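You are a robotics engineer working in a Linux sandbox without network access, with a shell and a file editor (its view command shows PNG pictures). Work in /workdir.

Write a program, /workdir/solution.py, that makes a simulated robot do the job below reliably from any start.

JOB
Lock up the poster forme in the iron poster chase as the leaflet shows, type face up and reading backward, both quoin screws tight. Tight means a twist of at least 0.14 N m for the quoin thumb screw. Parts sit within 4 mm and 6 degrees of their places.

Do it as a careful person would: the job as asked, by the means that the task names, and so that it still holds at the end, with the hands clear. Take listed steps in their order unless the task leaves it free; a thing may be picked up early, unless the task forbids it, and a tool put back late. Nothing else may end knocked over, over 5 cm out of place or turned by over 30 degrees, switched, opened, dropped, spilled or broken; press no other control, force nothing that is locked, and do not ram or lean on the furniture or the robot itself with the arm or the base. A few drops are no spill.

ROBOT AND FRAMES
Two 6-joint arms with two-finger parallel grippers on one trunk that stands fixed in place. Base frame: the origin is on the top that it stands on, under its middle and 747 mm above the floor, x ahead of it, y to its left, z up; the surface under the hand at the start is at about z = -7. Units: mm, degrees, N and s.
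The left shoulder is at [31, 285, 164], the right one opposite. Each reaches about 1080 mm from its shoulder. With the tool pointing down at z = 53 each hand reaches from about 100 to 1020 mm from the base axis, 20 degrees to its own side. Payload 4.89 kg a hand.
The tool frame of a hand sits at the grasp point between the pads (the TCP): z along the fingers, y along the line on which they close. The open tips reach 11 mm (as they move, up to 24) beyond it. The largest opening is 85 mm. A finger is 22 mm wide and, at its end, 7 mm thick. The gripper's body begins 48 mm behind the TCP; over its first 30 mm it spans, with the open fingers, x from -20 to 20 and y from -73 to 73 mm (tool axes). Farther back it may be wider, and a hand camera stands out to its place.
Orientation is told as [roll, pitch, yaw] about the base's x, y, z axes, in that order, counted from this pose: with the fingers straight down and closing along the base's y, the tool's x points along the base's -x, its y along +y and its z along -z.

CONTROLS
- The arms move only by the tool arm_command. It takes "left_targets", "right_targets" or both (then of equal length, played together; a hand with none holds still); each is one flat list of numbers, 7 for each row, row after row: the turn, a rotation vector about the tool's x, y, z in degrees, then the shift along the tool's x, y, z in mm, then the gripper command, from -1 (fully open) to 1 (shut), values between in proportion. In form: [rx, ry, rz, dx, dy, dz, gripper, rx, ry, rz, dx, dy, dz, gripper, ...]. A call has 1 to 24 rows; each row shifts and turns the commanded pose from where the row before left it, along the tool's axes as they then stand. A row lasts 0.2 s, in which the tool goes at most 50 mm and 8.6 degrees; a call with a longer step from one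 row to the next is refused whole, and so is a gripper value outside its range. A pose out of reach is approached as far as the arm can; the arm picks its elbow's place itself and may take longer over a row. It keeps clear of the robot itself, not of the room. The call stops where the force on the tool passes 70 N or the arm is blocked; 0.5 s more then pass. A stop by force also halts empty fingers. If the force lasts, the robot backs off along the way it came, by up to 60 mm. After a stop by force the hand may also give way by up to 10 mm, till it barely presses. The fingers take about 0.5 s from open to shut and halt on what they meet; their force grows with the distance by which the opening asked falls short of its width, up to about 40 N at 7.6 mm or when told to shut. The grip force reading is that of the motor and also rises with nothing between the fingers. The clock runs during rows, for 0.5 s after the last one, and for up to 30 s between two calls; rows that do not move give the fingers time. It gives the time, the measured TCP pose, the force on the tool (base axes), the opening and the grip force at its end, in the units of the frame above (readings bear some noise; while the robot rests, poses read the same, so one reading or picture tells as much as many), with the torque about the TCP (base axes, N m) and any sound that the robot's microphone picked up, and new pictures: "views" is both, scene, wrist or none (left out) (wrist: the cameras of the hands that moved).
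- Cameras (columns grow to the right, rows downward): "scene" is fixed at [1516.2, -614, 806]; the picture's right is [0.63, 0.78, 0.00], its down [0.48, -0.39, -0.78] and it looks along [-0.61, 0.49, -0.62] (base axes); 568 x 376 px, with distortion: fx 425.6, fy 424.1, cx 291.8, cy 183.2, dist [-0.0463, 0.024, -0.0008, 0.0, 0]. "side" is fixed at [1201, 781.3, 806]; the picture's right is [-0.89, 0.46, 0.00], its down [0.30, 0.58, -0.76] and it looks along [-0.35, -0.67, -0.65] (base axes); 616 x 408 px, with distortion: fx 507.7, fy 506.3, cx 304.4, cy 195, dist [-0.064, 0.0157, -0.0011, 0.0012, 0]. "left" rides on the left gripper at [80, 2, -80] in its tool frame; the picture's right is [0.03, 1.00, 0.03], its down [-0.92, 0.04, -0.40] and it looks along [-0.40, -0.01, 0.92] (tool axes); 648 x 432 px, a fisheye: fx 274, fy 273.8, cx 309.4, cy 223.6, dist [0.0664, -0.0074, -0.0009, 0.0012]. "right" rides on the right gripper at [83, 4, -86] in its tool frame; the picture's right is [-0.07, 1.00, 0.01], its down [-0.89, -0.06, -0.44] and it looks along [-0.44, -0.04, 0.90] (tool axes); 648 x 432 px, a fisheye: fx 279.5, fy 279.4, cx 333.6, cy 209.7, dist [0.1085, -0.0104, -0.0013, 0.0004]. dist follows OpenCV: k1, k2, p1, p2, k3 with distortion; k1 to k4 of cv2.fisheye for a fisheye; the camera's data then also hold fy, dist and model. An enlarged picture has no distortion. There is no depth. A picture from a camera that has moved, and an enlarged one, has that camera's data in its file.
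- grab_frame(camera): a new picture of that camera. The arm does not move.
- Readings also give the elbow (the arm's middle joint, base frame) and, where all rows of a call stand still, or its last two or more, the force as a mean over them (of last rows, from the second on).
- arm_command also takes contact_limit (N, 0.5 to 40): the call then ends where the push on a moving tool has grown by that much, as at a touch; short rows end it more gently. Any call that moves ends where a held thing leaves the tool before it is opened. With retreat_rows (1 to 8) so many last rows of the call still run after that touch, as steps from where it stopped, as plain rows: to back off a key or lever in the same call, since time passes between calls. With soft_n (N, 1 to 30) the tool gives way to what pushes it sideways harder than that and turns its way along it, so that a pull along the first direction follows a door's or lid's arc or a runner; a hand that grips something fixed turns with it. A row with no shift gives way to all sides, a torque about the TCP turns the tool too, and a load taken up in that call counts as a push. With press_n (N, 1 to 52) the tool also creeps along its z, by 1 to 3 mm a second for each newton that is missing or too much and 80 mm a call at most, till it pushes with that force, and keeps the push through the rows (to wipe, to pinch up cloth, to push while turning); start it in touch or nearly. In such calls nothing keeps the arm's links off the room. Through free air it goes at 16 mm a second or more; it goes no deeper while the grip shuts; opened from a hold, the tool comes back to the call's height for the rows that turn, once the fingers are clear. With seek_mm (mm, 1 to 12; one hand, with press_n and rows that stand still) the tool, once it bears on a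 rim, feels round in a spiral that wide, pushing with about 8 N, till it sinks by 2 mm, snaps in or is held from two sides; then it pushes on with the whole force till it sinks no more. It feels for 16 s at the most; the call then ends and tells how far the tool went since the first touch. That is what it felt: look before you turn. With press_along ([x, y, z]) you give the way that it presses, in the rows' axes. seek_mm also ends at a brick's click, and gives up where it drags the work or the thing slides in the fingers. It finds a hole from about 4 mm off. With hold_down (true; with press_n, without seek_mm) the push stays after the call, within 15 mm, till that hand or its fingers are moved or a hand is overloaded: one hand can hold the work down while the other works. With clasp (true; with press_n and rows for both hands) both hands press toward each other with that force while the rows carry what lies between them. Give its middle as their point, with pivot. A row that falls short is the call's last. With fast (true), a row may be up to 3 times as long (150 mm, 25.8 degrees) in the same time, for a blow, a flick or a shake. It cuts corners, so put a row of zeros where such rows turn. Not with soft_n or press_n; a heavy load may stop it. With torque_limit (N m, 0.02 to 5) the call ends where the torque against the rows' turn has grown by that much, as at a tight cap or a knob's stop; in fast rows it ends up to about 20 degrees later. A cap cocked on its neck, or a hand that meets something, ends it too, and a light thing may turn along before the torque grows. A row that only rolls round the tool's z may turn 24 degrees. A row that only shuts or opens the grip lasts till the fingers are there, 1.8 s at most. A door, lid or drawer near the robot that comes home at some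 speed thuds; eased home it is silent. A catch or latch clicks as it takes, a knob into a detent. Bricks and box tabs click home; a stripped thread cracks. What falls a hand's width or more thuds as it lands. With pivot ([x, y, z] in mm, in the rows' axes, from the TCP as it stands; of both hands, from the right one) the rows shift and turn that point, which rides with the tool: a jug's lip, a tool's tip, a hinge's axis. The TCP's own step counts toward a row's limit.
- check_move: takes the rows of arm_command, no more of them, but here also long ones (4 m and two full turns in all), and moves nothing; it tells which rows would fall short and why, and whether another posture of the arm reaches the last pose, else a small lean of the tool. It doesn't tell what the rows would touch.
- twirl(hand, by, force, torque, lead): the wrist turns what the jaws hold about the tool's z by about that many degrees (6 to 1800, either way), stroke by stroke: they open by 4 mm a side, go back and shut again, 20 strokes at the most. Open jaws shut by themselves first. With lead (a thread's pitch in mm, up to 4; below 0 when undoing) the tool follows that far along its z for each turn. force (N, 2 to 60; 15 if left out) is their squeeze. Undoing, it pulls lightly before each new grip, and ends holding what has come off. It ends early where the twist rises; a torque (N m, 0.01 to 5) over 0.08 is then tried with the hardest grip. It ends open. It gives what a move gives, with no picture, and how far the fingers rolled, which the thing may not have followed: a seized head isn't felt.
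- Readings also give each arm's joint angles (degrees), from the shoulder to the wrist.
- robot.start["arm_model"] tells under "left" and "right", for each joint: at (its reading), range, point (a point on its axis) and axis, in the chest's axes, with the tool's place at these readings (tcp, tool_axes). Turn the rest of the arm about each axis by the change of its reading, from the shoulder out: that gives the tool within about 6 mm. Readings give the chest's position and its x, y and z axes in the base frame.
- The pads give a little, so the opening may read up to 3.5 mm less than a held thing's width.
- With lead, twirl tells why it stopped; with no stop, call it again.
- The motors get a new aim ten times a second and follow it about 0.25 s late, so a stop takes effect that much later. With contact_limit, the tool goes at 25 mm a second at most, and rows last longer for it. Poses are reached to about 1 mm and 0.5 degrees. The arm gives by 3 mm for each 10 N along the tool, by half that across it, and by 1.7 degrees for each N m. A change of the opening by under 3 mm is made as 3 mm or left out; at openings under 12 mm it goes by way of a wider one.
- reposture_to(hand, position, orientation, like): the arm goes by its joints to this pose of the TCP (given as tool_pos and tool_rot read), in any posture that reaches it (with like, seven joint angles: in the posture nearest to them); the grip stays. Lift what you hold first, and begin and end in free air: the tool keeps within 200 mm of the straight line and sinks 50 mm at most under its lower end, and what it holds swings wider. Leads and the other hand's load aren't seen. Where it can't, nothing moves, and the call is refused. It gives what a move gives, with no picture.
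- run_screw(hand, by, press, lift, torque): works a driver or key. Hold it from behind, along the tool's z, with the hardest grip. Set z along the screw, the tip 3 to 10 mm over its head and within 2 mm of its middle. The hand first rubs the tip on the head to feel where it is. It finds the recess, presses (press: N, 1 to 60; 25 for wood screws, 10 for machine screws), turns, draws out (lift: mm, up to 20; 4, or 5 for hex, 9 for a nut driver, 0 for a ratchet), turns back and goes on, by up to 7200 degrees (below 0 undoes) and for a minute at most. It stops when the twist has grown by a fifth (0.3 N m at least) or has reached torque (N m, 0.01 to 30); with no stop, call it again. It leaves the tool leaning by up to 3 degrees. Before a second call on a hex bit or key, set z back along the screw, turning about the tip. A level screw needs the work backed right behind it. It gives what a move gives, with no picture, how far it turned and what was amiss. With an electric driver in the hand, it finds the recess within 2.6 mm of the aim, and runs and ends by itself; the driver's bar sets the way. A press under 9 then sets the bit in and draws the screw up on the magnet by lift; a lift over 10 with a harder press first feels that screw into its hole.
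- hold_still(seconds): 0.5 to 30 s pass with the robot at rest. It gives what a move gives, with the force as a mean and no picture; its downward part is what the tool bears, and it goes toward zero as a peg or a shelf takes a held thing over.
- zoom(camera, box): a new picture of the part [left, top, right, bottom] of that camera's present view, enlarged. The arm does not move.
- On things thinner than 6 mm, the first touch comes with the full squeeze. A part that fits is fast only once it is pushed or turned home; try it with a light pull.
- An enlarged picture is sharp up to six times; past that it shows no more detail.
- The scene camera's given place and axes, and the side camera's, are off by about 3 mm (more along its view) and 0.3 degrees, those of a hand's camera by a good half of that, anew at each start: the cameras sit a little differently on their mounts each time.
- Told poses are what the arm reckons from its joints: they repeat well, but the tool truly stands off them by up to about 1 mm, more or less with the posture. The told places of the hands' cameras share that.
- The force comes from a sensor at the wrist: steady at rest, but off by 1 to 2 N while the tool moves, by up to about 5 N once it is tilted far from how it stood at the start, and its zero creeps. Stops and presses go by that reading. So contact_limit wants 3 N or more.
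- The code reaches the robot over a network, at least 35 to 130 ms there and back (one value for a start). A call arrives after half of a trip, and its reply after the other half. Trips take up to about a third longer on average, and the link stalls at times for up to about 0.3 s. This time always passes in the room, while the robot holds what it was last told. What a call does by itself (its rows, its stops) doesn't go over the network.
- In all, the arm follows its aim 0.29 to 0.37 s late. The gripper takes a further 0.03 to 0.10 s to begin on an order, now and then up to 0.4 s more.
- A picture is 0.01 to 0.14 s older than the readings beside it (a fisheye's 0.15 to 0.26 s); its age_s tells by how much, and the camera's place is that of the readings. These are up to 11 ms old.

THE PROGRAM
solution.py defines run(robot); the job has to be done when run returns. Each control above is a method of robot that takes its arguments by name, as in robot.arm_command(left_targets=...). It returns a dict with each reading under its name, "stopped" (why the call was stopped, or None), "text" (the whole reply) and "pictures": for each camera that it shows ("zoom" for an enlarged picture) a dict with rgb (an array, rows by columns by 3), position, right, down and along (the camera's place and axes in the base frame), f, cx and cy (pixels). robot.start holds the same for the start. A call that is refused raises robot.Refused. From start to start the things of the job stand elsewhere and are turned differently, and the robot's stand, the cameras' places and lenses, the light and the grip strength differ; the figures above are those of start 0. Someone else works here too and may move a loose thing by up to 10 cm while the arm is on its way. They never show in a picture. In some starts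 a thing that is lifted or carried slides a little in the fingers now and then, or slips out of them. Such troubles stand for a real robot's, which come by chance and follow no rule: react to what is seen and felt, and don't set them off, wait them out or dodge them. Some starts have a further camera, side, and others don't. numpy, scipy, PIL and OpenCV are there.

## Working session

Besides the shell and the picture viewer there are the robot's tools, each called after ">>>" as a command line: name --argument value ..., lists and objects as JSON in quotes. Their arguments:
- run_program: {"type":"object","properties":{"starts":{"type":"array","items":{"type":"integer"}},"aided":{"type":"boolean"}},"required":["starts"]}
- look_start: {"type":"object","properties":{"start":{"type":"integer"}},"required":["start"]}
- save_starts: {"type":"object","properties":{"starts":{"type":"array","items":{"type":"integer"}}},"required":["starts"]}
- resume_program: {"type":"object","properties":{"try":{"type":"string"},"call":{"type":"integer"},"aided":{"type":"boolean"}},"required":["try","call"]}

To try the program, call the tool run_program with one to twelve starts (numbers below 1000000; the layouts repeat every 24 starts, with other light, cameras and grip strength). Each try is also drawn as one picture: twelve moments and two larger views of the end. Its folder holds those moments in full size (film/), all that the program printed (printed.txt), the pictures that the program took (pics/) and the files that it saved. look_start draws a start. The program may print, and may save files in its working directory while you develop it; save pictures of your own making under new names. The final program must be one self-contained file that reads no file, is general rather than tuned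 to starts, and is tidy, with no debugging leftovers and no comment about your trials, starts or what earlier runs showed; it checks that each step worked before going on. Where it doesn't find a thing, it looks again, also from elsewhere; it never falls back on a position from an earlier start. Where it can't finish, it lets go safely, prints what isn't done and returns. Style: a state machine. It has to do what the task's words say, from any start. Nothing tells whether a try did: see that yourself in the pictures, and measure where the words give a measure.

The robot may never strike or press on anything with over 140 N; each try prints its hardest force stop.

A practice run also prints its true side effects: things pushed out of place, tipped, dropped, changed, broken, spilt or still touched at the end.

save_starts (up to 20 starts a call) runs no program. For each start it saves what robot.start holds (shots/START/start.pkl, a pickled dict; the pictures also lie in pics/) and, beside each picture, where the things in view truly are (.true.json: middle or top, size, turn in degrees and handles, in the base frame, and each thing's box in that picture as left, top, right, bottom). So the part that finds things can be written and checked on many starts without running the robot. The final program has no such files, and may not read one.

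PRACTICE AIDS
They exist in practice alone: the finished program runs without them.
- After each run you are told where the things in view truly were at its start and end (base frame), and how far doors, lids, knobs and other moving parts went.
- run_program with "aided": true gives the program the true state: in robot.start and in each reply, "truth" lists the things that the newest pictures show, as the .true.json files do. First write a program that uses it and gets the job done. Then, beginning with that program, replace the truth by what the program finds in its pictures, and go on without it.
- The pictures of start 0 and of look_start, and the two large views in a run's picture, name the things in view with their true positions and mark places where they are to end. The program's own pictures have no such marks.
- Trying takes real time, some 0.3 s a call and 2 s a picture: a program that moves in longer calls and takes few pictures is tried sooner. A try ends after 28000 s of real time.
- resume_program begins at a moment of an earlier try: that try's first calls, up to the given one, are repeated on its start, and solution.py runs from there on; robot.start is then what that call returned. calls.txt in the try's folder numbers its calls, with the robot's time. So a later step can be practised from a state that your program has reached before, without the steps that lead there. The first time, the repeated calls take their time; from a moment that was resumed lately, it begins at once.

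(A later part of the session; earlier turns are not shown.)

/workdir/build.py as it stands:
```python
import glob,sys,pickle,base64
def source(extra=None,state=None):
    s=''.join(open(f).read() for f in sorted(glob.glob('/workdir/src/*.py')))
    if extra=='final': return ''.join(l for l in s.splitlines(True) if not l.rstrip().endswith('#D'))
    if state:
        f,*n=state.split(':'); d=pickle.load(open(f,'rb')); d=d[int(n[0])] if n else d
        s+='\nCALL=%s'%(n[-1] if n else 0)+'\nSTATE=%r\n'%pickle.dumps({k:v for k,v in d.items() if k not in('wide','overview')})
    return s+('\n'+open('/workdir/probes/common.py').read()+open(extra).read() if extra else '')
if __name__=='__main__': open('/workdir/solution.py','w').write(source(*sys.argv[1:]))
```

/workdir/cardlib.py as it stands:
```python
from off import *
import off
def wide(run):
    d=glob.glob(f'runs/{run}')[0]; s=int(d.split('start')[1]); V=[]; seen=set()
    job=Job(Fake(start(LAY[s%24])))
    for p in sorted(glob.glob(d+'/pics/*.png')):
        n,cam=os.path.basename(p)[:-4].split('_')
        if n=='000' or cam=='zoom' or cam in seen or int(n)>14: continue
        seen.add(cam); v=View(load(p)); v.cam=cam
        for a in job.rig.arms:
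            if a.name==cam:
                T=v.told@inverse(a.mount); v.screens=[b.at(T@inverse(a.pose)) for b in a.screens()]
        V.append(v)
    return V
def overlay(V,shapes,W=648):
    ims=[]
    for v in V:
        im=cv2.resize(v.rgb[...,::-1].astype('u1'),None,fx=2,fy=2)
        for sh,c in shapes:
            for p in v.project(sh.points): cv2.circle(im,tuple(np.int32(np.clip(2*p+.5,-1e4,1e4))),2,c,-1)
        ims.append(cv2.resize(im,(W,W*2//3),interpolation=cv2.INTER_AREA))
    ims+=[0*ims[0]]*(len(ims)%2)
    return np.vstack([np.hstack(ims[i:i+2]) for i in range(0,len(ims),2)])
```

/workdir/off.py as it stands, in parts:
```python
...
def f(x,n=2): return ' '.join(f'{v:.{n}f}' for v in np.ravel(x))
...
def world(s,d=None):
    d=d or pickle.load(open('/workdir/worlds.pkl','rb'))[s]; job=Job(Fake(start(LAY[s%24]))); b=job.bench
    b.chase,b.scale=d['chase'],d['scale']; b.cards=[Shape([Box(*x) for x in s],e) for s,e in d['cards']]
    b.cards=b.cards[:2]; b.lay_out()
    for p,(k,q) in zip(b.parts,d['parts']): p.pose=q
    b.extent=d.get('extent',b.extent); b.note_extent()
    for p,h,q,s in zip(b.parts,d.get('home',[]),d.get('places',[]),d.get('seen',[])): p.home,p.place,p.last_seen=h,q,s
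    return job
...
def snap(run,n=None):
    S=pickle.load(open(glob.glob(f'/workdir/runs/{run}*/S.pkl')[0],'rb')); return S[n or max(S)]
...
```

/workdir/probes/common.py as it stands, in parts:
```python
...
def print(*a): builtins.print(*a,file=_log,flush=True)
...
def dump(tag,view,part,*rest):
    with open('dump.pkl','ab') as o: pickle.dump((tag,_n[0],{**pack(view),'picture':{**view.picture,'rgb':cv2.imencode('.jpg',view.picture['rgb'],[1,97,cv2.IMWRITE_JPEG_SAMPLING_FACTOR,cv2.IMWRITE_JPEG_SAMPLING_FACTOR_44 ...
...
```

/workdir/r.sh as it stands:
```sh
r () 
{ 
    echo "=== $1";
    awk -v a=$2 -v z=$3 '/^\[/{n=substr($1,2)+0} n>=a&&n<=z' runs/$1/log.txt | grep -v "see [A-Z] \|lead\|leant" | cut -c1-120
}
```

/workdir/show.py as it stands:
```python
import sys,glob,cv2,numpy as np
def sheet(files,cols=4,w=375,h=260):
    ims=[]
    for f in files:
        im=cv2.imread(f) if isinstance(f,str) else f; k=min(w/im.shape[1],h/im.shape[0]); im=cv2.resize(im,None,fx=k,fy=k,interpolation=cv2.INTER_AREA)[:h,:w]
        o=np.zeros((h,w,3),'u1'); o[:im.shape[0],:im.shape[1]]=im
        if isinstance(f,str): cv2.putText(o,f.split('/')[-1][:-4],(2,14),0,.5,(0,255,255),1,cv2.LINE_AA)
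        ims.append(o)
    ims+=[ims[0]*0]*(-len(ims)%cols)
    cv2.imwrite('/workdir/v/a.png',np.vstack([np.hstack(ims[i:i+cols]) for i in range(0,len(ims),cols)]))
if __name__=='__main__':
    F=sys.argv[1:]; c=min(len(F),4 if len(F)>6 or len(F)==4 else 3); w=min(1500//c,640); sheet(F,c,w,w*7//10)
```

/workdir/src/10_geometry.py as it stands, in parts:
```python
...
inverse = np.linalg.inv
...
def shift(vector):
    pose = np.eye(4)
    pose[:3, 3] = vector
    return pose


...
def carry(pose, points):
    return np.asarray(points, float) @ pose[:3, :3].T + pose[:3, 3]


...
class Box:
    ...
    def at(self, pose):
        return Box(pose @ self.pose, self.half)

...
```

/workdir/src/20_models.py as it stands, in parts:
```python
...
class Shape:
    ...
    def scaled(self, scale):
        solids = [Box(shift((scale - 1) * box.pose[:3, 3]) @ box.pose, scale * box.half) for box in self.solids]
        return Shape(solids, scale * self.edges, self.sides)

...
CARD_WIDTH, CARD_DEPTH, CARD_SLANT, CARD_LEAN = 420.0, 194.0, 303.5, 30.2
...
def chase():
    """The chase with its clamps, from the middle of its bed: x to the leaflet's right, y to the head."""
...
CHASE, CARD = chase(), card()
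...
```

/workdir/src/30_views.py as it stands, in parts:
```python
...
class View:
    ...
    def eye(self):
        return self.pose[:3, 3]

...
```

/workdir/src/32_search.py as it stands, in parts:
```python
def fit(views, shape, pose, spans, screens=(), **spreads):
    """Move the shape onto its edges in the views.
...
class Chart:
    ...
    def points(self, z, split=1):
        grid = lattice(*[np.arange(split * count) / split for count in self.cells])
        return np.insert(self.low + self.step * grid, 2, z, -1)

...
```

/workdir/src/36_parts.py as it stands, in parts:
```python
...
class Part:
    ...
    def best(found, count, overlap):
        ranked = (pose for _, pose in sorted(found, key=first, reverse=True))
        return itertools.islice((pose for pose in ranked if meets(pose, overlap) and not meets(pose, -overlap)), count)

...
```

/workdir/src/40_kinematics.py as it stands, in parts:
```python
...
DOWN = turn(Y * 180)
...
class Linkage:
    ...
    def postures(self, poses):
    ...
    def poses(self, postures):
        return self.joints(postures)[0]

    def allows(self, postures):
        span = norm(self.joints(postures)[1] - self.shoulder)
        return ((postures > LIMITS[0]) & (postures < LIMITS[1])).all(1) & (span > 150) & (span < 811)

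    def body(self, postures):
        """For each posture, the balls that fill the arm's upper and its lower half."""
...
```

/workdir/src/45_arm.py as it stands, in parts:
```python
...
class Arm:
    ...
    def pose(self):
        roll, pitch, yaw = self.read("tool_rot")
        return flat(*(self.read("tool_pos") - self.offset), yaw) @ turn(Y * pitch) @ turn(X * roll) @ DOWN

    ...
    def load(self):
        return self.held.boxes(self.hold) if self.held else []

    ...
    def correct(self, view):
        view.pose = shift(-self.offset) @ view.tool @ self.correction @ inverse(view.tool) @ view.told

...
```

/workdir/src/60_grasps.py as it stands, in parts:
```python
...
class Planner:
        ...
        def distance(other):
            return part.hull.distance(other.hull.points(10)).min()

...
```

```bash
cd /workdir && export OMP_NUM_THREADS=1 OPENBLAS_NUM_THREADS=1 && grep -h "^31[5-7] " runs/034_start145/calls2.txt | cut -c1-150; grep -h "^31[0-7] \|^48[89] \|^49[01] " runs/034_start147/calls2.txt | cut -c1-150;  grep -h "^91[6-9] \|^92[0-3] \|^949 \|^95[012] \|^96[56] " runs/034_start164/calls2.txt | cut -c1-150; cat > t.py <<'EOF'
from off import *
import re
for run,ns in (('034_start147',(312,316,490)),('034_start164',(919,921,949,952))):
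    s=int(run.split('start')[1]); job=world(s,snap(run)); b=job.bench; A={a.name:a for a in job.rig.arms}
    for l in open(f'runs/{run}/calls2.txt'):
        w=l.split()
        if int(w[0]) not in ns: continue
        a=A[w[1]]; T=a.linkage.poses(np.array(w[7:13],float))[0]; T[:3,3]=np.array(w[3:6],float); P=a.linkage.postures(T)
        up,lo=(x[0] for x in a.linkage.body(P)); B=np.vstack([up[-6:],lo])
        for c in b.cards:
            D=c.solids[0].distance(B[:,:3])-B[:,3]; o=np.argsort(D)[:4]; F=c.solids[0]
            print(run,w[0],'leaf' if F.pose[:3,2]@b.chase[:3,1]>0 else 'other',[(int(i-6),f(D[i],0)) for i in o],f(carry(inverse(F.pose),B[o[0],:3]),0),'half',f(F.half,0))
EOF
python t.py
```

```text
316 left arm_command 979.7 77.5 66.2 P 5 805 66 12 30 66 F 0.6 0.7 -1.6 o 16.9 
317 left arm_command 980.3 77.8 64.5 P 5 808 64 12 30 67 F 0.9 0.5 -1.7 o 16.9 the left forearm leant on something, up to 14 N
310 right arm_command 766.1 -68.6 73.9 P 17 680 74 -0 -2 114 F 0.0 -0.4 -0.7 o 49.3 
311 right arm_command 766.6 -68.7 36.9 P 17 680 37 -0 -2 114 F -0.2 -0.3 -0.6 o 49.3 
312 right arm_command 768.4 -69.8 35.2 P 17 680 35 0 -2 114 F -0.7 -0.4 -0.3 o 49.3 the right forearm leant on something, up to 22 N
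313 right arm_command 768.3 -69.8 35.1 P 17 680 35 0 -2 114 F -0.5 -0.3 -0.4 o 49.3 the right forearm leant on something, up to 22 N
314 right arm_command 767.3 -71.0 33.5 P 17 680 34 -0 -2 114 F 0.2 -0.4 2.2 o 49.3 the right forearm leant on something, up to 19 N stopped in row 5 (
315 right arm_command 767.1 -72.5 33.5 P 17 678 34 -0 -2 114 F -0.1 -0.4 -0.2 o 54.9 the right forearm leant on something, up to 13 N
316 right arm_command 766.1 -71.5 71.9 P 17 678 72 -0 -2 114 F -0.5 -0.6 -0.8 o 54.9 the right forearm leant on something, up to 13 N
317 right arm_command 766.1 -71.5 71.7 P 17 678 72 -0 -2 114 F -0.6 -0.5 -0.7 o 54.9 
489 right arm_command 900.5 32.9 84.2 P 17 759 84 21 12 151 F 0.3 0.2 -1.8 o 15.7 
490 right arm_command 844.1 130.3 84.0 P 25 760 84 22 9 158 F 0.3 -0.4 -1.6 o 16.1 the right forearm leant on something, up to 13 N
491 right arm_command 847.5 124.5 84.6 P 24 760 85 22 9 158 F 0.5 0.5 -1.6 o 16.1 
916 right twirl 856.8 -22.5 64.3 P 18 783 64 -1 -0 -6 F -0.3 0.8 0.5 o 35.2 fingers rolled: 720.0 strokes: 6
917 right arm_command 856.0 -21.9 63.1 P 18 782 63 -1 -0 -6 F -0.5 0.9 0.1 o 35.2 
918 right twirl 857.0 -22.3 62.7 P 18 787 63 -1 -0 -6 F -0.1 0.4 0.2 o 35.2 the right forearm leant on something, up to 10 N fingers rolled: 720.0 str
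919 right arm_command 856.9 -22.1 60.6 P 18 787 61 -1 -0 -6 F -0.2 0.4 0.4 o 35.2 the right forearm leant on something, up to 5 N
920 right twirl 857.3 -20.3 64.9 P 18 788 65 -2 0 -7 F 0.2 0.9 -0.5 o 36.0 the right forearm leant on something, up to 32 N fingers rolled: 213.0 stro
921 right arm_command 855.8 -22.0 60.1 P 18 788 60 -2 -0 -7 F -0.6 0.4 0.2 o 32.8 the right forearm leant on something, up to 23 N
922 right hold_still 855.9 -22.2 60.2 P 18 788 60 -2 -0 -7 F -0.4 0.5 0.0 o 32.8 the right forearm leant on something, up to 15 N
923 right hold_still 855.9 -22.3 60.2 P 18 788 60 -2 -0 -7 F -0.4 0.6 0.3 o 32.8 the right forearm leant on something, up to 15 N
949 right arm_command 855.8 -22.0 59.9 P 18 787 60 -2 0 2 F -0.2 0.8 3.8 o 23.6 the right forearm leant on something, up to 4 N
950 right hold_still 855.8 -22.0 59.9 P 18 787 60 -2 0 2 F -0.2 0.7 3.6 o 23.6 
951 right hold_still 855.8 -22.0 59.9 P 18 787 60 -2 0 2 F 0.0 0.5 3.5 o 23.6 
952 right arm_command 855.8 -22.0 59.9 P 18 788 60 -2 0 3 F -0.6 1.4 0.3 o 23.6 the right forearm leant on something, up to 20 N
965 right arm_command 855.2 -22.1 98.8 P 18 787 99 -2 0 6 F -0.1 0.7 -0.7 o 34.4 the right forearm leant on something, up to 18 N
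966 right arm_command 413.3 -297.9 419.0 P -2 247 419 0 -0 0 F -0.3 0.5 -0.3 o 34.4 the right forearm leant on something, up to 5 N
034_start147 312 leaf [(11, '82'), (10, '82'), (12, '83'), (9, '84')] -106 -37 209 half 0 203 147
034_start147 312 other [(30, '13'), (31, '26'), (29, '26'), (32, '49')] 13 -243 182 half 0 200 145
034_start147 316 leaf [(11, '101'), (12, '102'), (10, '102'), (13, '104')] -112 -34 234 half 0 203 147
034_start147 316 other [(30, '36'), (31, '45'), (29, '46'), (32, '64')] -8 -245 213 half 0 200 145
034_start147 490 leaf [(6, '40'), (7, '40'), (5, '42'), (8, '43')] -54 -86 207 half 0 203 147
034_start147 490 other [(30, '0'), (29, '28'), (31, '28'), (28, '43')] 36 -132 172 half 0 200 145
034_start164 919 leaf [(-6, '17'), (2, '21'), (3, '22'), (-5, '23')] -1 66 223 half 0 207 150
034_start164 919 other [(30, '122'), (31, '140'), (29, '140'), (32, '161')] 90 -305 252 half 0 208 150
034_start164 921 leaf [(-6, '10'), (2, '14'), (-5, '15'), (1, '16')] 1 65 215 half 0 207 150
034_start164 921 other [(30, '124'), (31, '142'), (29, '142'), (32, '163')] 92 -303 255 half 0 208 150
034_start164 949 leaf [(-6, '10'), (2, '14'), (-5, '15'), (1, '16')] 1 65 215 half 0 207 150
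034_start164 949 other [(30, '124'), (31, '142'), (29, '142'), (32, '163')] 92 -303 255 half 0 208 150
034_start164 952 leaf [(-6, '10'), (2, '14'), (-5, '15'), (1, '16')] 1 65 215 half 0 207 150
034_start164 952 other [(30, '124'), (31, '142'), (29, '142'), (32, '163')] 92 -303 255 half 0 208 150
```

```bash
cd /workdir && export OMP_NUM_THREADS=1 OPENBLAS_NUM_THREADS=1 && cat probes/lean.py | head -40; cat > t.py <<'EOF'
from off import *
import re
from collections import defaultdict
free=defaultdict(list); hits=[]
for d in sorted(glob.glob('runs/02[5-9]*')+glob.glob('runs/03[4-9]*')+glob.glob('runs/01[6-9]*')):
    if not os.path.exists(d+'/S.pkl') or not os.path.exists(d+'/calls2.txt'): continue
    s=int(d.split('start')[1]); S=snap(d[5:]); job=world(s,S); b=job.bench; A={a.name:a for a in job.rig.arms}
    if len(b.cards)<2: continue
    faces=[c.solids[0] for c in b.cards]; best={}; prev=0
    for l in open(d+'/calls2.txt'):
        w=l.split(); a=A[w[1]]; P=np.array(w[7:13],float); T=a.linkage.poses(P)[0]; T[:3,3]=np.array(w[3:6],float); 
        P=np.array([[a.linkage.postures(T)[0][0],*P[1:]]])
        if not a.linkage.allows(P)[0]: continue
        lo=a.linkage.body(P)[1][0]; m='leant' in l
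        for x in faces:
            leaf=x.pose[:3,2]@b.chase[:3,1]>0
            D=x.distance(lo[:24,:3]); i=D.argmin(); loc=carry(inverse(x.pose),lo[i,:3])
            if not m: best[leaf,i//3]=min(best.get((leaf,i//3),999),D[i])
            elif not prev and D[i]<75: hits.append((leaf,i,round(D[i]),d[5:],w[0],w[1][0],round(loc[1]/x.half[1],1),w[8]))
        prev=m
    for k,v in best.items(): free[k].append(v)
for k in sorted(free): print('leaf' if k[0] else 'other',k[1]*3,f(sorted(free[k])[:8],0))
for h in sorted(hits): print('leaf' if h[0] else 'other',*h[1:])
EOF
python t.py
```

```text
def main(robot):
    job=Job(robot); restore(job,pickle.loads(STATE)); rig=job.rig; rng=np.random.default_rng(1); out=[]
    for arm in rig.arms[:1]:
        sp=rig.space(arm); n=0; L=arm.linkage
        while n<16:
            P=np.array([rng.uniform(-22,25),rng.uniform(620,800),65,rng.choice([0,15,30,45]),0,rng.choice([-90,90])]); T=L.poses(P)[0]
            zs=np.arange(0,260,5.); Ps=L.postures([shift(Z*z)@T for z in zs]); R=sp.arm_room(Ps)
            ok,up,lo=L.body(Ps); W=np.hstack([up[:,8:],lo]); C=np.min([(b.distance(W[...,:3])-W[...,3]).min(1) for b in job.bench.tall()],0)
            if (job.bench.cards[1].solids[0].distance(W[0,:,:3])-W[0,:,3]).min()<20: continue
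            H=placed_balls(L.poses(Ps),hand_balls(WIDE)); HC=np.min([(b.distance(H[...,:3])-H[...,3]).min() for b in job.bench.tall()])
            if not(-60<C[0]<5 and HC>50 and (C>45).any()): continue
            i=np.argmax(C>45)
            if not ok[:i+1].all(): continue
            n+=1; hi=Ps[i]+[0,-120,200,0,0,0]
            rig.go(arm,L.poses(hi)[0]); arm.travel(np.linspace(arm.posture,Ps[i],30))
            for j in range(i-1,-1,-1):
                arm.straight(L.poses(Ps[j])[0],3); txt=[l for l in arm.readings['text'].split('\n') if 'leant' in l]
                if txt or C[j]<-15: break
            out.append((arm.name,arm.pose,txt,arm.read('elbow'))); pickle.dump(out,open('lean.pkl','wb'))
            arm.straight(L.poses(Ps[i])[0],25); arm.travel(np.linspace(arm.posture,hi,30))
other 0 493 528 539 572 584 606 634
other 3 61 85 192 195 445 502 516 536
other 6 54 56 57 59 61 67 73 78
other 9 46 47 47 47 47 48 49 49
other 12 43 45 45 46 46 47 47 47
other 15 46 47 47 47 47 47 48 48
other 18 54 55 56 58 58 59 61 62
other 21 65 67 69 72 74 75 77 83
leaf 0 58 72 76 77 78 82 84 84
leaf 3 61 61 62 63 63 63 63 63
leaf 6 56 57 57 58 60 61 61 62
leaf 9 56 58 58 58 59 60 62 64
leaf 12 60 61 61 62 63 64 65 73
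leaf 15 54 60 60 61 61 67 71 71
leaf 18 70 70 73 73 74 75 76 76
leaf 21 104 154 167 182 269 309 309 327
other 18 55 026_start84 702 l 0.6 647
other 19 50 026_start84 91 l -0.7 700
other 19 51 026_start84 76 l -0.7 703
other 19 51 026_start84 84 l -0.7 705
other 19 56 026_start74 603 l 1.0 694
other 20 54 026_start78 638 l 0.8 615
other 20 55 026_start78 630 l 0.8 617
leaf 2 56 034_start164 952 r 0.3 788
leaf 2 58 034_start164 918 r 0.3 787
```

```bash
cd /workdir && export OMP_NUM_THREADS=1 OPENBLAS_NUM_THREADS=1 && cat >> cardlib.py <<'EOF'
def card_pose(c):
    F=c.solids[1]; k=F.half[1]/210; return F.pose@shift(-k*np.array([CARD_DEPTH/2,0,1.75])),k
def calibrated(run):
    s=int(run.split('start')[1]); S=snap(run); job=world(s,S); V=wide(run)
    mounts={}
    for a,(c,o) in zip(job.rig.arms,S['arms']):
        v=next(v for v in V if v.cam==a.name)
        pos=[l.split() for l in open(f'runs/{run}/calls2.txt') if l.split()[1]==a.name][1]
        v.tool=a.linkage.poses(np.array(pos[7:13],float))[0]; v.tool[:3,:3]=DOWN[:3,:3]; v.tool[:3,3]=np.array(pos[3:6],float)
        a.correction,a.offset=c,o; v.arm=a
    return job,V
EOF
cat > t.py <<'EOF'
from cardlib import *
from multiprocessing import Pool
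from collections import defaultdict
cv2.setNumThreads(1)
R=[os.path.basename(d) for d in sorted(glob.glob('runs/0*')) if d[5:8] in('026','027','029','034') and os.path.exists(d+'/S.pkl')]
def one(run):
    job,V=calibrated(run); b=job.bench; out={}
    if len(b.cards)<2: return run,out
    H=[v for v in V if v.arm]
    for c in b.cards:
        P,k=card_pose(c); leaf=c.solids[0].pose[:3,2]@b.chase[:3,1]>0; scr=[o.solids[0] for o in b.cards if o is not c]
        def corners(P,k): return carry(inverse(b.chase),CARD.scaled(k).at(P).solids[0].points(1e4)[[1,3]]).ravel()
        out[leaf,'old']=corners(P,k)
        for name in ('raw','cal','calnear'):
            for v in H:
                v.pose=v.told
                if name!='raw': v.arm.correct(v)
            U=H if name!='calnear' else [min(H,key=lambda v:abs(v.eye[1]-P[1,3]))]
            Q,kk=P,k
            for play in (6,2):
                Q,g,sup=fit(U,CARD.scaled(kk),Q,dict(x=play,y=play,rz=play/6,scale=play/300),scr); kk*=g
            out[leaf,name]=corners(Q,kk)
    return run,out
G=defaultdict(list)
with Pool(2) as P:
    for run,o in P.imap(one,R):
        for k,v in o.items(): G[k[1],k[0],int(run.split('start')[1])%24].append(v)
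for name in ('old','raw','cal','calnear'):
    for leaf in (True,False):
        D=np.vstack([(np.array(v)-np.mean(v,0))*np.sqrt(len(v)/(len(v)-1)) for k,v in G.items() if k[:2]==(name,leaf) and len(v)>1])
        print(name,leaf,'sd',D.std(0),'max',np.abs(D).max(0))
    print('  dz',np.std([x[2]-y[2] for k,v in G.items() if k[:2]==(name,True) for x,y in zip(v,G[name,False,k[2]])]).round(1))
for n in ('old','cal'): print(np.array(G[n,False,3]))
EOF
python t.py
```

```text
old True sd [3.4 2.6 2.  2.8 2.3 2. ] max [9.8 8.8 5.5 7.7 5.4 5.5]
old False sd [2.9 2.4 1.8 3.6 3.3 1.8] max [9.6 7.  3.8 7.5 8.3 3.8]
  dz 2.3
raw True sd [3.2 1.4 2.4 1.9 2.  2.4] max [11.7  3.2  8.1  5.1  4.8  8.1]
raw False sd [1.8 1.6 1.3 2.1 2.  1.3] max [3.9 3.9 3.8 6.4 3.6 3.8]
  dz 2.5
cal True sd [0.6 0.4 0.4 0.8 0.5 0.4] max [1.1 1.  1.  1.8 1.4 1. ]
cal False sd [0.6 0.3 0.3 0.5 0.5 0.3] max [1.  0.8 0.6 1.1 0.9 0.6]
  dz 0.4
calnear True sd [1.8 0.7 0.7 1.  0.5 0.7] max [7.2 1.4 2.6 3.  1.6 2.6]
calnear False sd [3.5 2.  1.5 1.4 1.  1.5] max [14.8  9.1  5.7  5.8  3.6  5.7]
  dz 1.6
[[ 35.3 166.6 247.1 444.2 166.5 247.1]
 [ 41.4 174.8 243.8 445.1 173.4 243.8]
 [ 35.6 175.7 242.1 436.6 176.7 242.1]]
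[[ 34.  175.7 246.5 441.9 175.5 246.5]
 [ 35.  175.6 246.5 442.9 174.7 246.5]
 [ 34.9 175.7 246.4 442.6 175.3 246.4]]
```

```bash
cd /workdir && export OMP_NUM_THREADS=1 OPENBLAS_NUM_THREADS=1 && cat > t.py <<'EOF'
from cardlib import *
import re
from collections import defaultdict
free=defaultdict(list); hits=[]; W=pickle.load(open('worlds.pkl','rb')); REL={}
for d in sorted(glob.glob('runs/02[5679]*')+glob.glob('runs/03[4-9]*')):
    if not os.path.exists(d+'/S.pkl') or not os.path.exists(d+'/calls2.txt'): continue
    s=int(d.split('start')[1]); job,V=calibrated(d[5:]); b=job.bench; A={a.name:a for a in job.rig.arms}
    if len(b.cards)<2: continue
    H=[v for v in V if v.arm]; new=[]
    for v in H: v.arm.correct(v)
    for c in b.cards:
        Q,kk=card_pose(c)
        for play in (6,2):
            Q,g,sup=fit(H,CARD.scaled(kk),Q,dict(x=play,y=play,rz=play/6,scale=play/300),[o.solids[0] for o in b.cards if o is not c]); kk*=g
        new.append(CARD.scaled(kk).at(Q))
    REL[s%24]=[c.at(inverse(b.chase)) for c in new]
    faces=[c.solids[0] for c in new]; best={}; prev=0
    for l in open(d+'/calls2.txt'):
        w=l.split(); a=A[w[1]]; P=np.array(w[7:13],float); T=a.linkage.poses(P)[0]; T[:3,3]=np.array(w[3:6],float); 
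        P=np.array([[a.linkage.postures(T)[0][0],*P[1:]]])
        if not a.linkage.allows(P)[0]: continue
        lo=a.linkage.body(P)[1][0]; m='leant' in l
        for x in faces:
            leaf=x.pose[:3,2]@b.chase[:3,1]>0
            D=x.distance(lo[:,:3])-lo[:,3]; i=D.argmin(); loc=carry(inverse(x.pose),lo[i,:3])
            if not m: best[leaf,i//3]=min(best.get((leaf,i//3),999),D[i])
            elif D[i]<35 and (not prev or D[i]<hits[-1][2]-2): hits.append((leaf,i,round(D[i]),d[5:],w[0],w[1][0],round(loc[1]/x.half[1],1),w[8]))
        prev=m
    for k,v in best.items(): free[k].append(v)
for k in sorted(free): print('leaf' if k[0] else 'other',k[1]*3,f(sorted(free[k])[:8],0))
for h in sorted(hits): print('leaf' if h[0] else 'other',*h[1:])
for s,C in REL.items(): W[s]['cards']=[([(x.pose,x.half) for x in c.at(W[s]['chase']).solids],c.at(W[s]['chase']).edges) for c in C]
pickle.dump(W,open('worlds.pkl','wb')); print(sorted(REL))
EOF
cp worlds.pkl worlds_old.pkl; python t.py
```

```text
other 0 454 598
other 3 12 45 151 151
other 6 10 12 13 14 20 26 31 33
other 9 1 2 3 4 4 5 6 7
other 12 1 3 3 4 4 4 4 4
other 15 3 4 4 5 6 6 6 6
other 18 -9 -2 -0 0 3 5 5 6
other 21 6 9 23 25 31 34 36 56
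other 24 63 417
other 27 23
other 30 -2 -1 2 3 3 3 3 4
other 33 28 30 106 112 163 186 187 192
leaf 0 15 30 34 34 36 36 39 40
leaf 3 20 20 20 21 22 22 22 22
leaf 6 14 14 15 18 18 18 19 19
leaf 9 14 15 16 18 21 21 21 22
leaf 12 17 19 20 20 20 22 22 33
leaf 15 12 17 33 33 37 39 44 44
leaf 18 9 12 14 14 17 18 19 22
leaf 21 110 314 320 327 338 342 343 345
leaf 30 8 8 13 13 13 14 15 15
leaf 33 112 245 313 318 320 320 325 330
other 19 -10 026_start84 94 l -0.7 705
other 19 -8 026_start84 91 l -0.7 700
other 19 -7 026_start84 76 l -0.7 703
other 19 -7 026_start84 84 l -0.7 705
other 19 -3 026_start74 603 l 1.0 694
other 19 -1 026_start84 702 l 0.6 647
other 20 -4 026_start78 638 l 0.8 615
other 20 -3 026_start78 630 l 0.8 617
other 30 -1 034_start147 490 r -0.7 760
other 30 10 034_start147 312 r -1.2 680
leaf 2 13 034_start164 921 r 0.3 788
leaf 2 13 034_start164 952 r 0.3 788
leaf 2 16 034_start164 918 r 0.3 787
[0, 1, 2, 3, 4, 5, 6, 7, 8, 9, 10, 11, 12, 13, 14, 15, 16, 17, 18, 19, 20, 21, 22, 23]
```

```bash
cd /workdir && export OMP_NUM_THREADS=1 OPENBLAS_NUM_THREADS=1 && source r.sh; r 034_start148 850 1000 | grep -v "^  twist" | head -90; r 034_start167 990 1030 | grep -v "^  twist" | head -40; grep -n "force" runs/034_start167/calls2.txt | grep -v "as was asked" | cut -c1-260 | head
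```

```text
=== 034_start148
[857] PLAN screw t 1319.4
  screw left 62 30 in
  see screw 0.03 moved 4.5 0.1 0.0 at 320.4 73.2
Setback: the screw is not where it was.
[861] RECOVER screw t 1328.6
[861] SEARCH screw t 1328.6
  see block 0.52 moved -0.8 -2.9 -0.3 at 
  found 692 255 3 -14 0.00
[867] INSPECT screw t 1334.7
  see beech stick 0.87 moved -0.0 -0.0 -0.0 at -0.1 -0.1
  see rule 0.70 moved -0.1 -0.0 0.3 at 0.1 -0.0
  see beech stick 0.84 moved 0.1 -0.1 0.1 at -0.1 -0.5
  see side stick 0.90 moved -0.1 0.0 0.0 at -0.1 0.2
  see quoin 0.88 moved -1.7 -0.6 -0.0 at -0.9 1.1
  see quoin 0.87 moved -0.0 0.0 -0.0 at 0.9 0.4
  see screw 0.89 moved 1.4 0.4 0.0 at -0.8 2.1
[873] PLAN screw t 1346.5
  screw left 1874 86 stage
  see screw 0.71 moved 0.3 0.6 -0.0 at 260.9 87.8
  grip 26.1 26.4 35.7 err 0.5 1.3 0.6 F 0.6 -0.3 1.0 lean 0
  hold -3.0 1.6 4.7 r -0.0 -0.0 -0.0 0.72 0.74 0.76
  hold -0.3 -0.1 0.5 r 0.0 0.0 0.0 0.84 0.78 0.79
  lowered -3.1 off -0.9 -3.1 0.8 F 0.2 -0.3 -0.2
[893] PLAN screw t 1375.6
  screw left 492 70 stage
  see screw 0.32 moved 6.3 4.7 0.0 at 323.9 78.6
Setback: the screw is not where it was.
[896] RECOVER screw t 1381.5
[897] SEARCH screw t 1383.1
  see block 0.51 moved -0.6 0.2 0.3 at 
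  found 726 281 3 -152 0.00
[903] INSPECT screw t 1391.9
  see beech stick 0.86 moved 0.0 0.2 0.0 at 0.1 -0.2
  rides? T 0.75 0.85 2.3 133
  see rule 0.77 moved -0.2 0.2 0.1 at 0.3 0.2
  see beech stick 0.84 moved -0.1 0.3 0.2 at 0.2 -0.4
  see side stick 0.85 moved 0.0 0.2 0.0 at -0.1 -0.1
  see quoin 0.85 moved 0.1 0.3 0.1 at -0.6 1.0
  see quoin 0.88 moved -0.1 0.1 0.1 at 1.0 0.3
  see screw 0.84 moved 0.0 0.2 0.0 at 0.1 0.4
[909] PLAN screw t 1403.9
  screw left 134 45 in
  see screw 0.64 moved 0.1 0.3 0.0 at 288.5 56.6
  grip 26.1 25.2 35.0 err 0.5 0.3 0.2 F 0.4 0.0 0.6 lean 0
  hold -1.0 -0.1 1.0 r 0.0 0.0 -0.0 0.65 0.59 0.59
  hold 0.4 -0.3 0.5 r 0.0 0.0 0.0 0.80 0.71 0.72
  lowered -10.4 off 0.5 0.8 -10.4 F 1.4 -0.3 0.1
  sunk 0.4 -0.8 -10.4
  see screw 0.55 moved -1.6 4.3 0.0 at 4.2 1.9
[931] TIGHTEN screw t 1440.1
  see screw 0.91 moved 0.1 -0.3 0.0 at -0.4 0.3
  twirl None 720.0 0.2 0.7 -1.6 38.4
  twirl None 720.0 0.7 -0.0 -2.8 38.7
  !! 942 fingers rolled: 357.0 strokes: 5 stopped: the twist at the wrist rose to the torque asked for
  twirl the twist at the wrist rose to the torque asked for 357.0 0.2 1.0 -3.8 38.7
[957] TIGHTEN screw t 1610.0
  see screw 0.67 moved 1.1 -5.1 0.0 at -0.8 0.5
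  twirl None 720.0 0.8 -1.1 0.3 38.4
  twirl None 720.0 0.1 -0.5 -2.6 38.4
  twirl None 720.0 -0.1 -0.9 -3.4 38.4
  twirl None 720.0 -0.3 -2.0 -5.8 38.4
  twirl None 720.0 0.4 0.9 -5.7 38.4
  twirl None 720.0 1.1 -0.8 -4.1 38.4
Setback: the screw does not come tight.
[977] RECOVER screw t 1932.5
[977] TIGHTEN screw t 1932.5
  see screw 0.89 moved -0.4 0.7 0.0 at -0.4 1.9
  twirl None 720.0 1.0 -0.6 0.4 39.3
  twirl None 720.0 0.9 1.3 0.3 38.7
  twirl None 720.0 -0.6 -1.6 1.3 39.3
  twirl None 720.0 -0.1 -0.0 0.2 38.7
  twirl None 720.0 -0.1 -0.1 0.6 38.7
  twirl None 720.0 0.4 0.2 1.3 38.7
Setback: the screw does not come tight.
[997] RECOVER screw t 2253.0
[997] TIGHTEN screw t 2253.0
  see screw 0.88 moved 0.7 0.3 0.0 at -0.0 1.2
  twirl None 720.0 -0.3 0.1 0.3 38.4
  twirl None 720.0 1.3 -0.0 1.1 38.4
  twirl None 720.0 1.4 0.2 1.0 38.4
  twirl None 720.0 0.0 0.7 1.3 38.4
  twirl None 720.0 0.2 -0.6 2.7 38.4
  twirl None 720.0 0.3 -1.0 2.6 38.4
Setback: the screw does not come tight.
=== 034_start167
[996] TIGHTEN screw t 1629.7
  see screw 0.88 moved 0.7 0.4 0.0 at 0.4 1.2
  twirl None 720.0 -0.4 -0.3 -1.2 36.3
  twirl None 720.0 0.4 -0.4 0.1 36.7
  !! 1008 stopped: the force on the tool passed its limit at 95 N (the readings are from after the stop); the commanded 
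  twirl the force on the tool passed its limit at 95 N (the readings are from after the stop); the commanded pose is now
  !! 1014 fingers rolled: 0.0 strokes: 0 stopped: the jaws are shut, and hold nothing
  twirl the jaws are shut, and hold nothing 0.0 0.2 0.0 3.7 0.0
  !! 1020 fingers rolled: 0.0 strokes: 0 stopped: the jaws are shut, and hold nothing
  twirl the jaws are shut, and hold nothing 0.0 0.9 -1.9 4.1 0.0
  !! 1026 fingers rolled: 0.0 strokes: 0 stopped: the jaws are shut, and hold nothing
  twirl the jaws are shut, and hold nothing 0.0 1.8 -1.0 3.7 0.0
Setback: the screw does not come tight.
777:927 right twirl 838.8 -58.6 73.0 P 16 757 73 -2 -1 -25 F -0.9 1.5 3.1 o 0.0 stopped: the force on the tool passed its limit at 70 N (the readings are from after the stop); the commanded pose is now the measured one fingers rolled: 510.0 strokes: 4
857:1008 right twirl 766.9 40.3 72.8 P 23 735 73 -1 2 -32 F -1.4 0.5 5.8 o 0.0 stopped: the force on the tool passed its limit at 95 N (the readings are from after the stop); the commanded pose is now the measured one fingers rolled: 510.0 strokes: 4
```

```bash
cd /workdir && export OMP_NUM_THREADS=1 OPENBLAS_NUM_THREADS=1 && source r.sh; r 034_start167 840 1062 | grep -v "^  twist\|see [brqsi][euoi]" | head -60; awk '$1>=918 && $1<=940 || $1>=1000 && $1<=1016' runs/034_start167/calls2.txt | cut -c1-130; cat dv.py; python dv.py 034_start148 857 980 screw
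```

```text
=== 034_start167
[846] PLAN screw t 1285.2
  screw right 59 15 in
  see screw 0.86 moved 1.4 0.6 0.5 at 212.1 43.4
  grip 25.1 24.6 95.7 err -0.5 -0.4 -0.0 F -0.8 -2.4 0.2 lean 0
  hold -0.7 0.1 0.8 r 0.0 -0.0 -0.0 0.93 0.85 0.85
  hold 0.0 -0.3 0.8 r 0.0 -0.0 -0.0 0.91 0.84 0.85
  lowered -8.1 off 0.0 -0.1 -8.1 F 0.1 -1.0 0.3
  sunk 0.1 -0.1 -8.1
  see screw 0.89 moved -1.7 0.1 0.0 at 0.0 1.7
[871] PLAN screw t 1323.5
  screw left 1352 33 stage
  see screw 0.85 moved -0.2 -0.2 0.0 at 54.8 51.7
  grip 25.1 25.4 83.3 err -0.7 0.2 0.2 F -0.1 -1.8 2.0 lean 0
  hold 0.0 -1.0 0.0 r -0.0 -0.0 0.0 0.92 0.84 0.84
  hold -0.5 -0.4 0.6 r -0.0 -0.0 0.0 0.93 0.88 0.88
  lowered -1.0 off -0.1 -1.0 -0.3 F -1.9 1.1 2.9
[893] PLAN screw t 1355.6
  screw left 28 0 in
  see screw 0.85 moved 0.6 0.9 -0.4 at 117.4 -0.5
  grip 25.1 24.6 95.3 err 0.4 -0.7 1.0 F -0.6 -4.8 -1.0 lean 0
  hold -0.3 -0.6 0.8 r 0.0 0.0 -0.0 0.95 0.88 0.88
  hold -0.4 -0.3 0.2 r -0.0 -0.0 0.0 0.94 0.86 0.86
  lowered -8.4 off -0.8 0.8 -8.4 F 0.3 -1.4 2.2
  sunk -0.5 1.1 -8.4
  see screw 0.85 moved -1.9 0.0 0.0 at -0.1 1.9
[914] TIGHTEN screw t 1387.2
  see screw 0.90 moved 0.6 0.2 0.0 at 0.2 1.2
  twirl None 720.0 0.8 0.0 -1.7 37.1
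  twirl None 720.0 1.6 1.3 0.8 35.9
  !! 927 stopped: the force on the tool passed its limit at 70 N (the readings are from after the stop); the commanded p
  twirl the force on the tool passed its limit at 70 N (the readings are from after the stop); the commanded pose is now
  !! 975 fingers rolled: 89.0 strokes: 3 stopped: the twist at the wrist rose to the torque asked for
  twirl the twist at the wrist rose to the torque asked for 89.0 0.5 0.1 -6.9 37.1
[996] TIGHTEN screw t 1629.7
  see screw 0.88 moved 0.7 0.4 0.0 at 0.4 1.2
  twirl None 720.0 -0.4 -0.3 -1.2 36.3
  twirl None 720.0 0.4 -0.4 0.1 36.7
  !! 1008 stopped: the force on the tool passed its limit at 95 N (the readings are from after the stop); the commanded 
  twirl the force on the tool passed its limit at 95 N (the readings are from after the stop); the commanded pose is now
  !! 1014 fingers rolled: 0.0 strokes: 0 stopped: the jaws are shut, and hold nothing
  twirl the jaws are shut, and hold nothing 0.0 0.2 0.0 3.7 0.0
  !! 1020 fingers rolled: 0.0 strokes: 0 stopped: the jaws are shut, and hold nothing
  twirl the jaws are shut, and hold nothing 0.0 0.9 -1.9 4.1 0.0
  !! 1026 fingers rolled: 0.0 strokes: 0 stopped: the jaws are shut, and hold nothing
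  twirl the jaws are shut, and hold nothing 0.0 1.8 -1.0 3.7 0.0
Setback: the screw does not come tight.
[1032] RECOVER screw t 1815.2
[1032] TIGHTEN screw t 1815.2
  see screw 0.90 moved 12.7 -0.5 0.0 at 1.4 -11.6
  !! 1043 fingers rolled: 84.0 strokes: 3 stopped: the twist at the wrist rose to the torque asked for
  twirl the twist at the wrist rose to the torque asked for 84.0 -11.6 0.8 0.0 36.7
[1052] INSPECT None t 1854.5
  see screw 0.90 moved 0.0 -0.1 0.0 at -0.6 -0.5
  see screw 0.79 moved -0.0 -1.2 0.0 at 0.2 -0.0
[1058] LEAVE None t 1861.9
The forme is locked up.
919 right arm_command 837.1 -63.4 85.1 P 16 744 85 0 -0 4 F 0.7 -0.4 0.3 o 35.1 
920 right arm_command 836.1 -62.3 85.5 P 16 744 86 0 -0 4 F 1.1 -0.7 0.4 o 35.1 
921 right arm_command 837.0 -63.3 85.2 P 16 746 85 -0 -0 4 F 0.7 0.4 -0.2 o 35.1 
922 right arm_command 837.0 -63.4 68.7 P 16 746 69 -0 -0 4 F 0.0 0.2 0.3 o 35.1 
923 right twirl 837.6 -63.1 67.5 P 16 750 68 -1 -0 4 F 0.6 0.7 -1.1 o 37.1 fingers rolled: 720.0 strokes: 6
924 right arm_command 837.7 -63.1 67.4 P 16 750 67 -1 -0 4 F 0.5 0.7 -0.6 o 33.9 
925 right twirl 838.4 -61.8 70.0 P 16 755 70 -2 -1 5 F -0.3 0.4 -0.3 o 35.9 fingers rolled: 720.0 strokes: 6
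926 right arm_command 837.1 -63.3 65.0 P 16 753 65 -2 -1 5 F 1.1 0.3 0.5 o 35.9 
927 right twirl 838.8 -58.6 73.0 P 16 757 73 -2 -1 -25 F -0.9 1.5 3.1 o 0.0 stopped: the force on the tool passed its limit at 70 
928 right arm_command 836.4 -63.4 61.8 P 16 752 62 -2 -1 -25 F 0.6 0.6 0.1 o 34.7 
929 right hold_still 836.4 -63.4 61.8 P 16 752 62 -2 -1 -25 F 0.9 0.4 0.1 o 34.7 
930 right hold_still 836.4 -63.4 61.8 P 16 752 62 -2 -1 -25 F 0.6 0.6 0.1 o 34.7 
931 right arm_command 836.5 -63.4 62.0 P 16 753 62 -2 -1 -25 F 1.1 0.6 0.7 o 25.4 
932 right arm_command 836.5 -63.4 62.0 P 16 753 62 -2 -1 -24 F 0.6 0.5 0.2 o 25.4 
933 right hold_still 836.5 -63.4 62.0 P 16 753 62 -2 -1 -24 F 0.5 0.7 0.3 o 25.4 
934 right hold_still 836.5 -63.4 62.0 P 16 753 62 -2 -1 -24 F 0.6 0.6 0.3 o 25.4 
935 right arm_command 836.5 -63.4 62.0 P 16 753 62 -2 -1 -23 F 0.4 0.6 0.3 o 25.4 
936 right hold_still 836.5 -63.4 62.0 P 16 753 62 -2 -1 -23 F 0.6 0.5 0.5 o 25.4 
937 right hold_still 836.5 -63.4 62.0 P 16 753 62 -2 -1 -23 F 0.9 0.8 0.6 o 25.4 
938 right arm_command 836.5 -63.4 62.0 P 16 753 62 -2 -1 -22 F 0.9 0.8 -0.1 o 25.4 
939 right hold_still 836.5 -63.4 62.0 P 16 753 62 -2 -1 -22 F 0.8 0.9 -0.3 o 25.4 
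940 right hold_still 836.5 -63.4 62.0 P 16 753 62 -2 -1 -22 F 1.0 0.9 0.1 o 25.4 
1000 right arm_command 766.4 41.7 84.5 P 24 733 84 0 -0 -3 F -0.2 0.5 0.0 o 35.1 
1001 right arm_command 767.0 41.3 85.5 P 24 733 86 0 -0 -3 F 0.2 -0.1 -0.2 o 35.1 
1002 right arm_command 767.0 41.2 85.4 P 24 733 85 -0 0 -3 F 0.5 -0.5 0.4 o 35.1 
1003 right arm_command 766.9 41.2 69.7 P 24 733 70 -0 0 -3 F 0.6 -0.3 0.3 o 35.1 
1004 right twirl 766.5 41.1 68.0 P 24 733 68 -0 1 -2 F 0.3 -0.4 -0.3 o 36.3 fingers rolled: 720.0 strokes: 6
1005 right arm_command 767.1 41.9 68.0 P 24 734 68 -0 1 -2 F 0.3 -0.7 -0.7 o 35.9 
1006 right twirl 767.3 41.0 69.3 P 24 735 69 -1 1 -2 F 0.0 0.2 0.3 o 36.7 fingers rolled: 720.0 strokes: 6
1007 right arm_command 766.8 41.8 65.3 P 24 735 65 -1 1 -2 F 0.6 0.1 0.4 o 33.9 
1008 right twirl 766.9 40.3 72.8 P 23 735 73 -1 2 -32 F -1.4 0.5 5.8 o 0.0 stopped: the force on the tool passed its limit at 95 N
1009 right arm_command 768.5 40.2 69.0 P 24 734 69 -0 1 -32 F 3.2 -2.8 11.3 o 35.5 
1010 right hold_still 768.6 40.2 68.9 P 24 735 69 -0 1 -32 F 3.2 -2.7 11.2 o 35.5 
1011 right hold_still 768.6 40.2 68.9 P 24 735 69 -0 1 -32 F 3.0 -2.5 11.3 o 35.5 
1012 right arm_command 767.3 41.1 68.5 P 23 735 68 -1 2 -32 F 1.8 -0.9 10.8 o 15.6 
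1013 right arm_command 766.6 41.4 70.3 P 24 734 70 -0 2 -32 F -0.9 -0.2 3.0 o 35.5 
1014 right twirl 767.1 41.4 72.9 P 23 735 73 -1 2 -32 F 0.5 0.2 0.4 o 0.0 fingers rolled: 0.0 strokes: 0 stopped: the jaws are shu
1015 right arm_command 768.9 40.3 71.5 P 23 733 72 0 1 -32 F 2.8 -1.0 15.9 o 35.5 
1016 right hold_still 768.8 40.4 71.4 P 23 733 71 0 1 -32 F 2.6 -1.1 16.1 o 35.1 
from off import *
import show
def dv(run,a,z,kinds=None,n=12,zoom=60,cols=6):
    b=world(int(run.split('start')[1]),snap(run)).bench; ims=[]
    for d in dumps(run):
        if not a<=d[1]<=z or kinds and d[3] not in kinds: continue
        sh=SHAPES[d[3]].scaled(b.scale); T=d[4]@d[5] if d[0]=='hold' else d[4]; v=d[2]
        uv=v.project(sh.hull.at(T).grown(zoom/3).points(1e3)); c=(uv.min(0)+uv.max(0))/2; h=np.ptp(uv,axis=0).max()/2; k=125/h
        im=draw(v,[(sh,T)],k); im=cv2.getRectSubPix(im,(250,250),tuple(map(float,c*k))); cv2.putText(im,f'{d[0]} {d[1]}',(2,14),0,.5,(0,255,255),1); ims.append(im)
    show.sheet(ims[:n],cols,250,250)
if __name__=='__main__': dv(sys.argv[1],int(sys.argv[2]),int(sys.argv[3]),sys.argv[4:])
```

View /workdir/v/a.png

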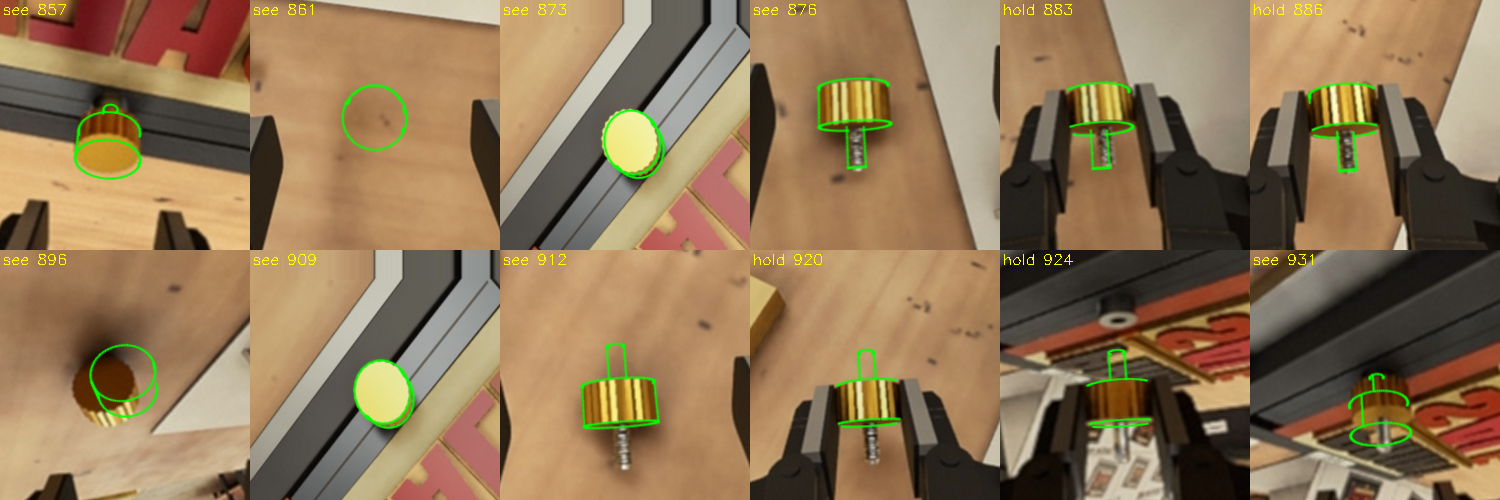

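```bash
cd /workdir && export OMP_NUM_THREADS=1 OPENBLAS_NUM_THREADS=1 && source r.sh; r 034_start144 1040 1300 | grep -v "^  twist\|see [brq]\|see side\|INSPECT\|RECOVER" | head -80; python dv.py 034_start144 1048 1190 screw; cp v/a.png v/b.png;  python dv.py 034_start144 1182 1290 screw; python -c "
import cv2,numpy as np
cv2.imwrite('v/a.png',np.vstack([cv2.imread('v/b.png'),cv2.imread('v/a.png')]))"
```

```text
=== 034_start144
[1048] PLAN screw t 1752.1
  screw left 47 15 in
  see screw 0.54 moved -0.7 -0.5 0.0 at 383.6 44.6
  grip 25.7 16.1 0.0 err 0.3 0.3 -0.6 F 0.0 0.5 -0.5 lean 0
Setback: the jaws did not shut on the screw.
[1062] PLAN screw t 1778.4
  screw left 47 15 in
  see screw 0.52 moved 0.7 -3.4 0.0 at 380.2 44.7
  grip 25.7 16.1 0.0 err -0.5 -0.5 0.1 F 0.5 1.2 -0.4 lean 0
Setback: the jaws did not shut on the screw.
[1077] PLAN screw t 1804.4
  screw left 47 15 in
  see screw 0.40 moved 2.5 2.6 0.0 at 382.0 41.7
Setback: the screw is not where it was.
[1081] SEARCH screw t 1815.2
  found 780 319 22 141 -1.00
[1093] PLAN screw t 1834.3
  screw left 71 15 in
  see screw 0.83 moved 0.7 -0.7 0.0 at 571.9 148.2
  grip 25.7 25.7 50.1 err -0.7 -0.1 0.2 F 0.4 0.9 -0.5 lean 0
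  hold -0.7 -0.1 0.7 r 0.0 -0.0 0.0 0.94 0.86 0.86
  hold -0.3 0.1 -0.4 r 0.0 0.0 -0.0 0.90 0.82 0.82
  lowered -1.5 off -0.0 -0.0 -1.5 F 0.6 0.3 -0.8
  sunk 0.9 2.1 -8.6
  see screw 0.80 moved -1.5 0.4 0.0 at 0.6 1.4
[1118] PLAN screw t 1889.2
  screw left 1689 42 stage
  see screw 0.89 moved 0.6 -0.0 0.0 at 279.7 -35.2
  grip 25.7 25.7 49.4 err 0.1 0.1 -0.2 F 1.0 1.1 -1.3 lean 0
  hold -0.8 0.1 0.4 r 0.0 -0.0 0.0 0.93 0.84 0.84
  hold -3.2 -0.1 4.4 r -0.0 -0.0 -0.0 0.80 0.81 0.82
  lowered -2.5 off -0.3 -2.5 0.4 F 1.2 1.7 -0.6
[1141] PLAN screw t 1927.8
  screw left 131 45 in
  see screw 0.79 moved -0.2 -1.5 0.0 at 294.2 44.9
  grip 25.7 25.2 47.0 err -0.1 0.1 0.4 F 0.4 -0.6 0.8 lean 0
  hold -0.4 -0.0 1.1 r 0.0 0.0 -0.0 0.88 0.81 0.81
  !! 1154 stopped in row 6 (left hand): the held thing left the tool; the commanded pose is now the measured one
Setback: the screw has slipped out of the jaws.
[1154] SEARCH screw t 1948.2
  found 716 282 -6 10 1.00
  see screw 0.77 moved 0.2 -0.2 0.0 at 0.4 1.2
[1166] PLAN screw t 1971.5
  screw left 30 15 in
  see screw 0.42 moved -2.9 -4.2 0.0 at 245.9 36.4
Setback: the screw is not where it was.
[1170] SEARCH screw t 1981.2
  found 715 280 -6 126 1.00
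  see screw 0.88 moved -0.2 -0.0 0.0 at 0.0 0.5
[1182] PLAN screw t 1999.2
  screw left 31 15 in
  see screw 0.50 moved -3.1 1.0 0.0 at 248.5 37.4
  grip 25.7 25.2 44.3 err -0.1 -0.8 -0.3 F 0.9 0.7 -0.1 lean 0
  hold -1.9 -1.2 -7.0 r 0.0 0.0 0.0 0.41 0.41 0.45
  hold 0.2 0.0 0.3 r 0.0 -0.0 -0.0 0.62 0.54 0.51
  lowered 5.7 off -0.5 0.1 5.7 F 0.5 0.9 0.5
  sunk -3.6 0.2 5.7
Setback: the screw did not enter its hole.
  hold -0.1 0.6 -0.8 r 0.0 -0.0 -0.0 0.61 0.53 0.48
  lowered 6.6 off -0.4 0.5 6.6 F 0.6 0.7 1.3
  see screw 0.46 moved -3.3 0.5 0.0 at 151.3 3.0
  rides? N 0.80 0.88 2.2 136
  see screw 0.85 moved -0.1 0.2 0.0 at -0.1 0.6
[1218] PLAN screw t 2064.8
  screw left 30 15 in
  see screw 0.44 moved 3.4 -0.6 0.0 at 150.2 -0.4
Setback: the screw is not where it was.
[1221] SEARCH screw t 2071.3
  found 742 190 -3 82 0.57
  rides? N 0.78 0.88 2.2 135
  see screw 0.85 moved -0.1 -0.0 0.0 at -0.3 0.5
[1233] PLAN screw t 2086.9
  screw left 123 30 in
  see screw 0.82 moved 0.7 0.2 -0.3 at 154.8 16.5
Setback: there is no room round the screw.
  see screw 0.87 moved -0.0 0.0 0.0 at -0.3 0.5
[1243] PLAN screw t 2103.0
  screw left 356 24 stage
  see screw 0.79 moved 0.1 -0.2 0.1 at 154.6 16.4
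```

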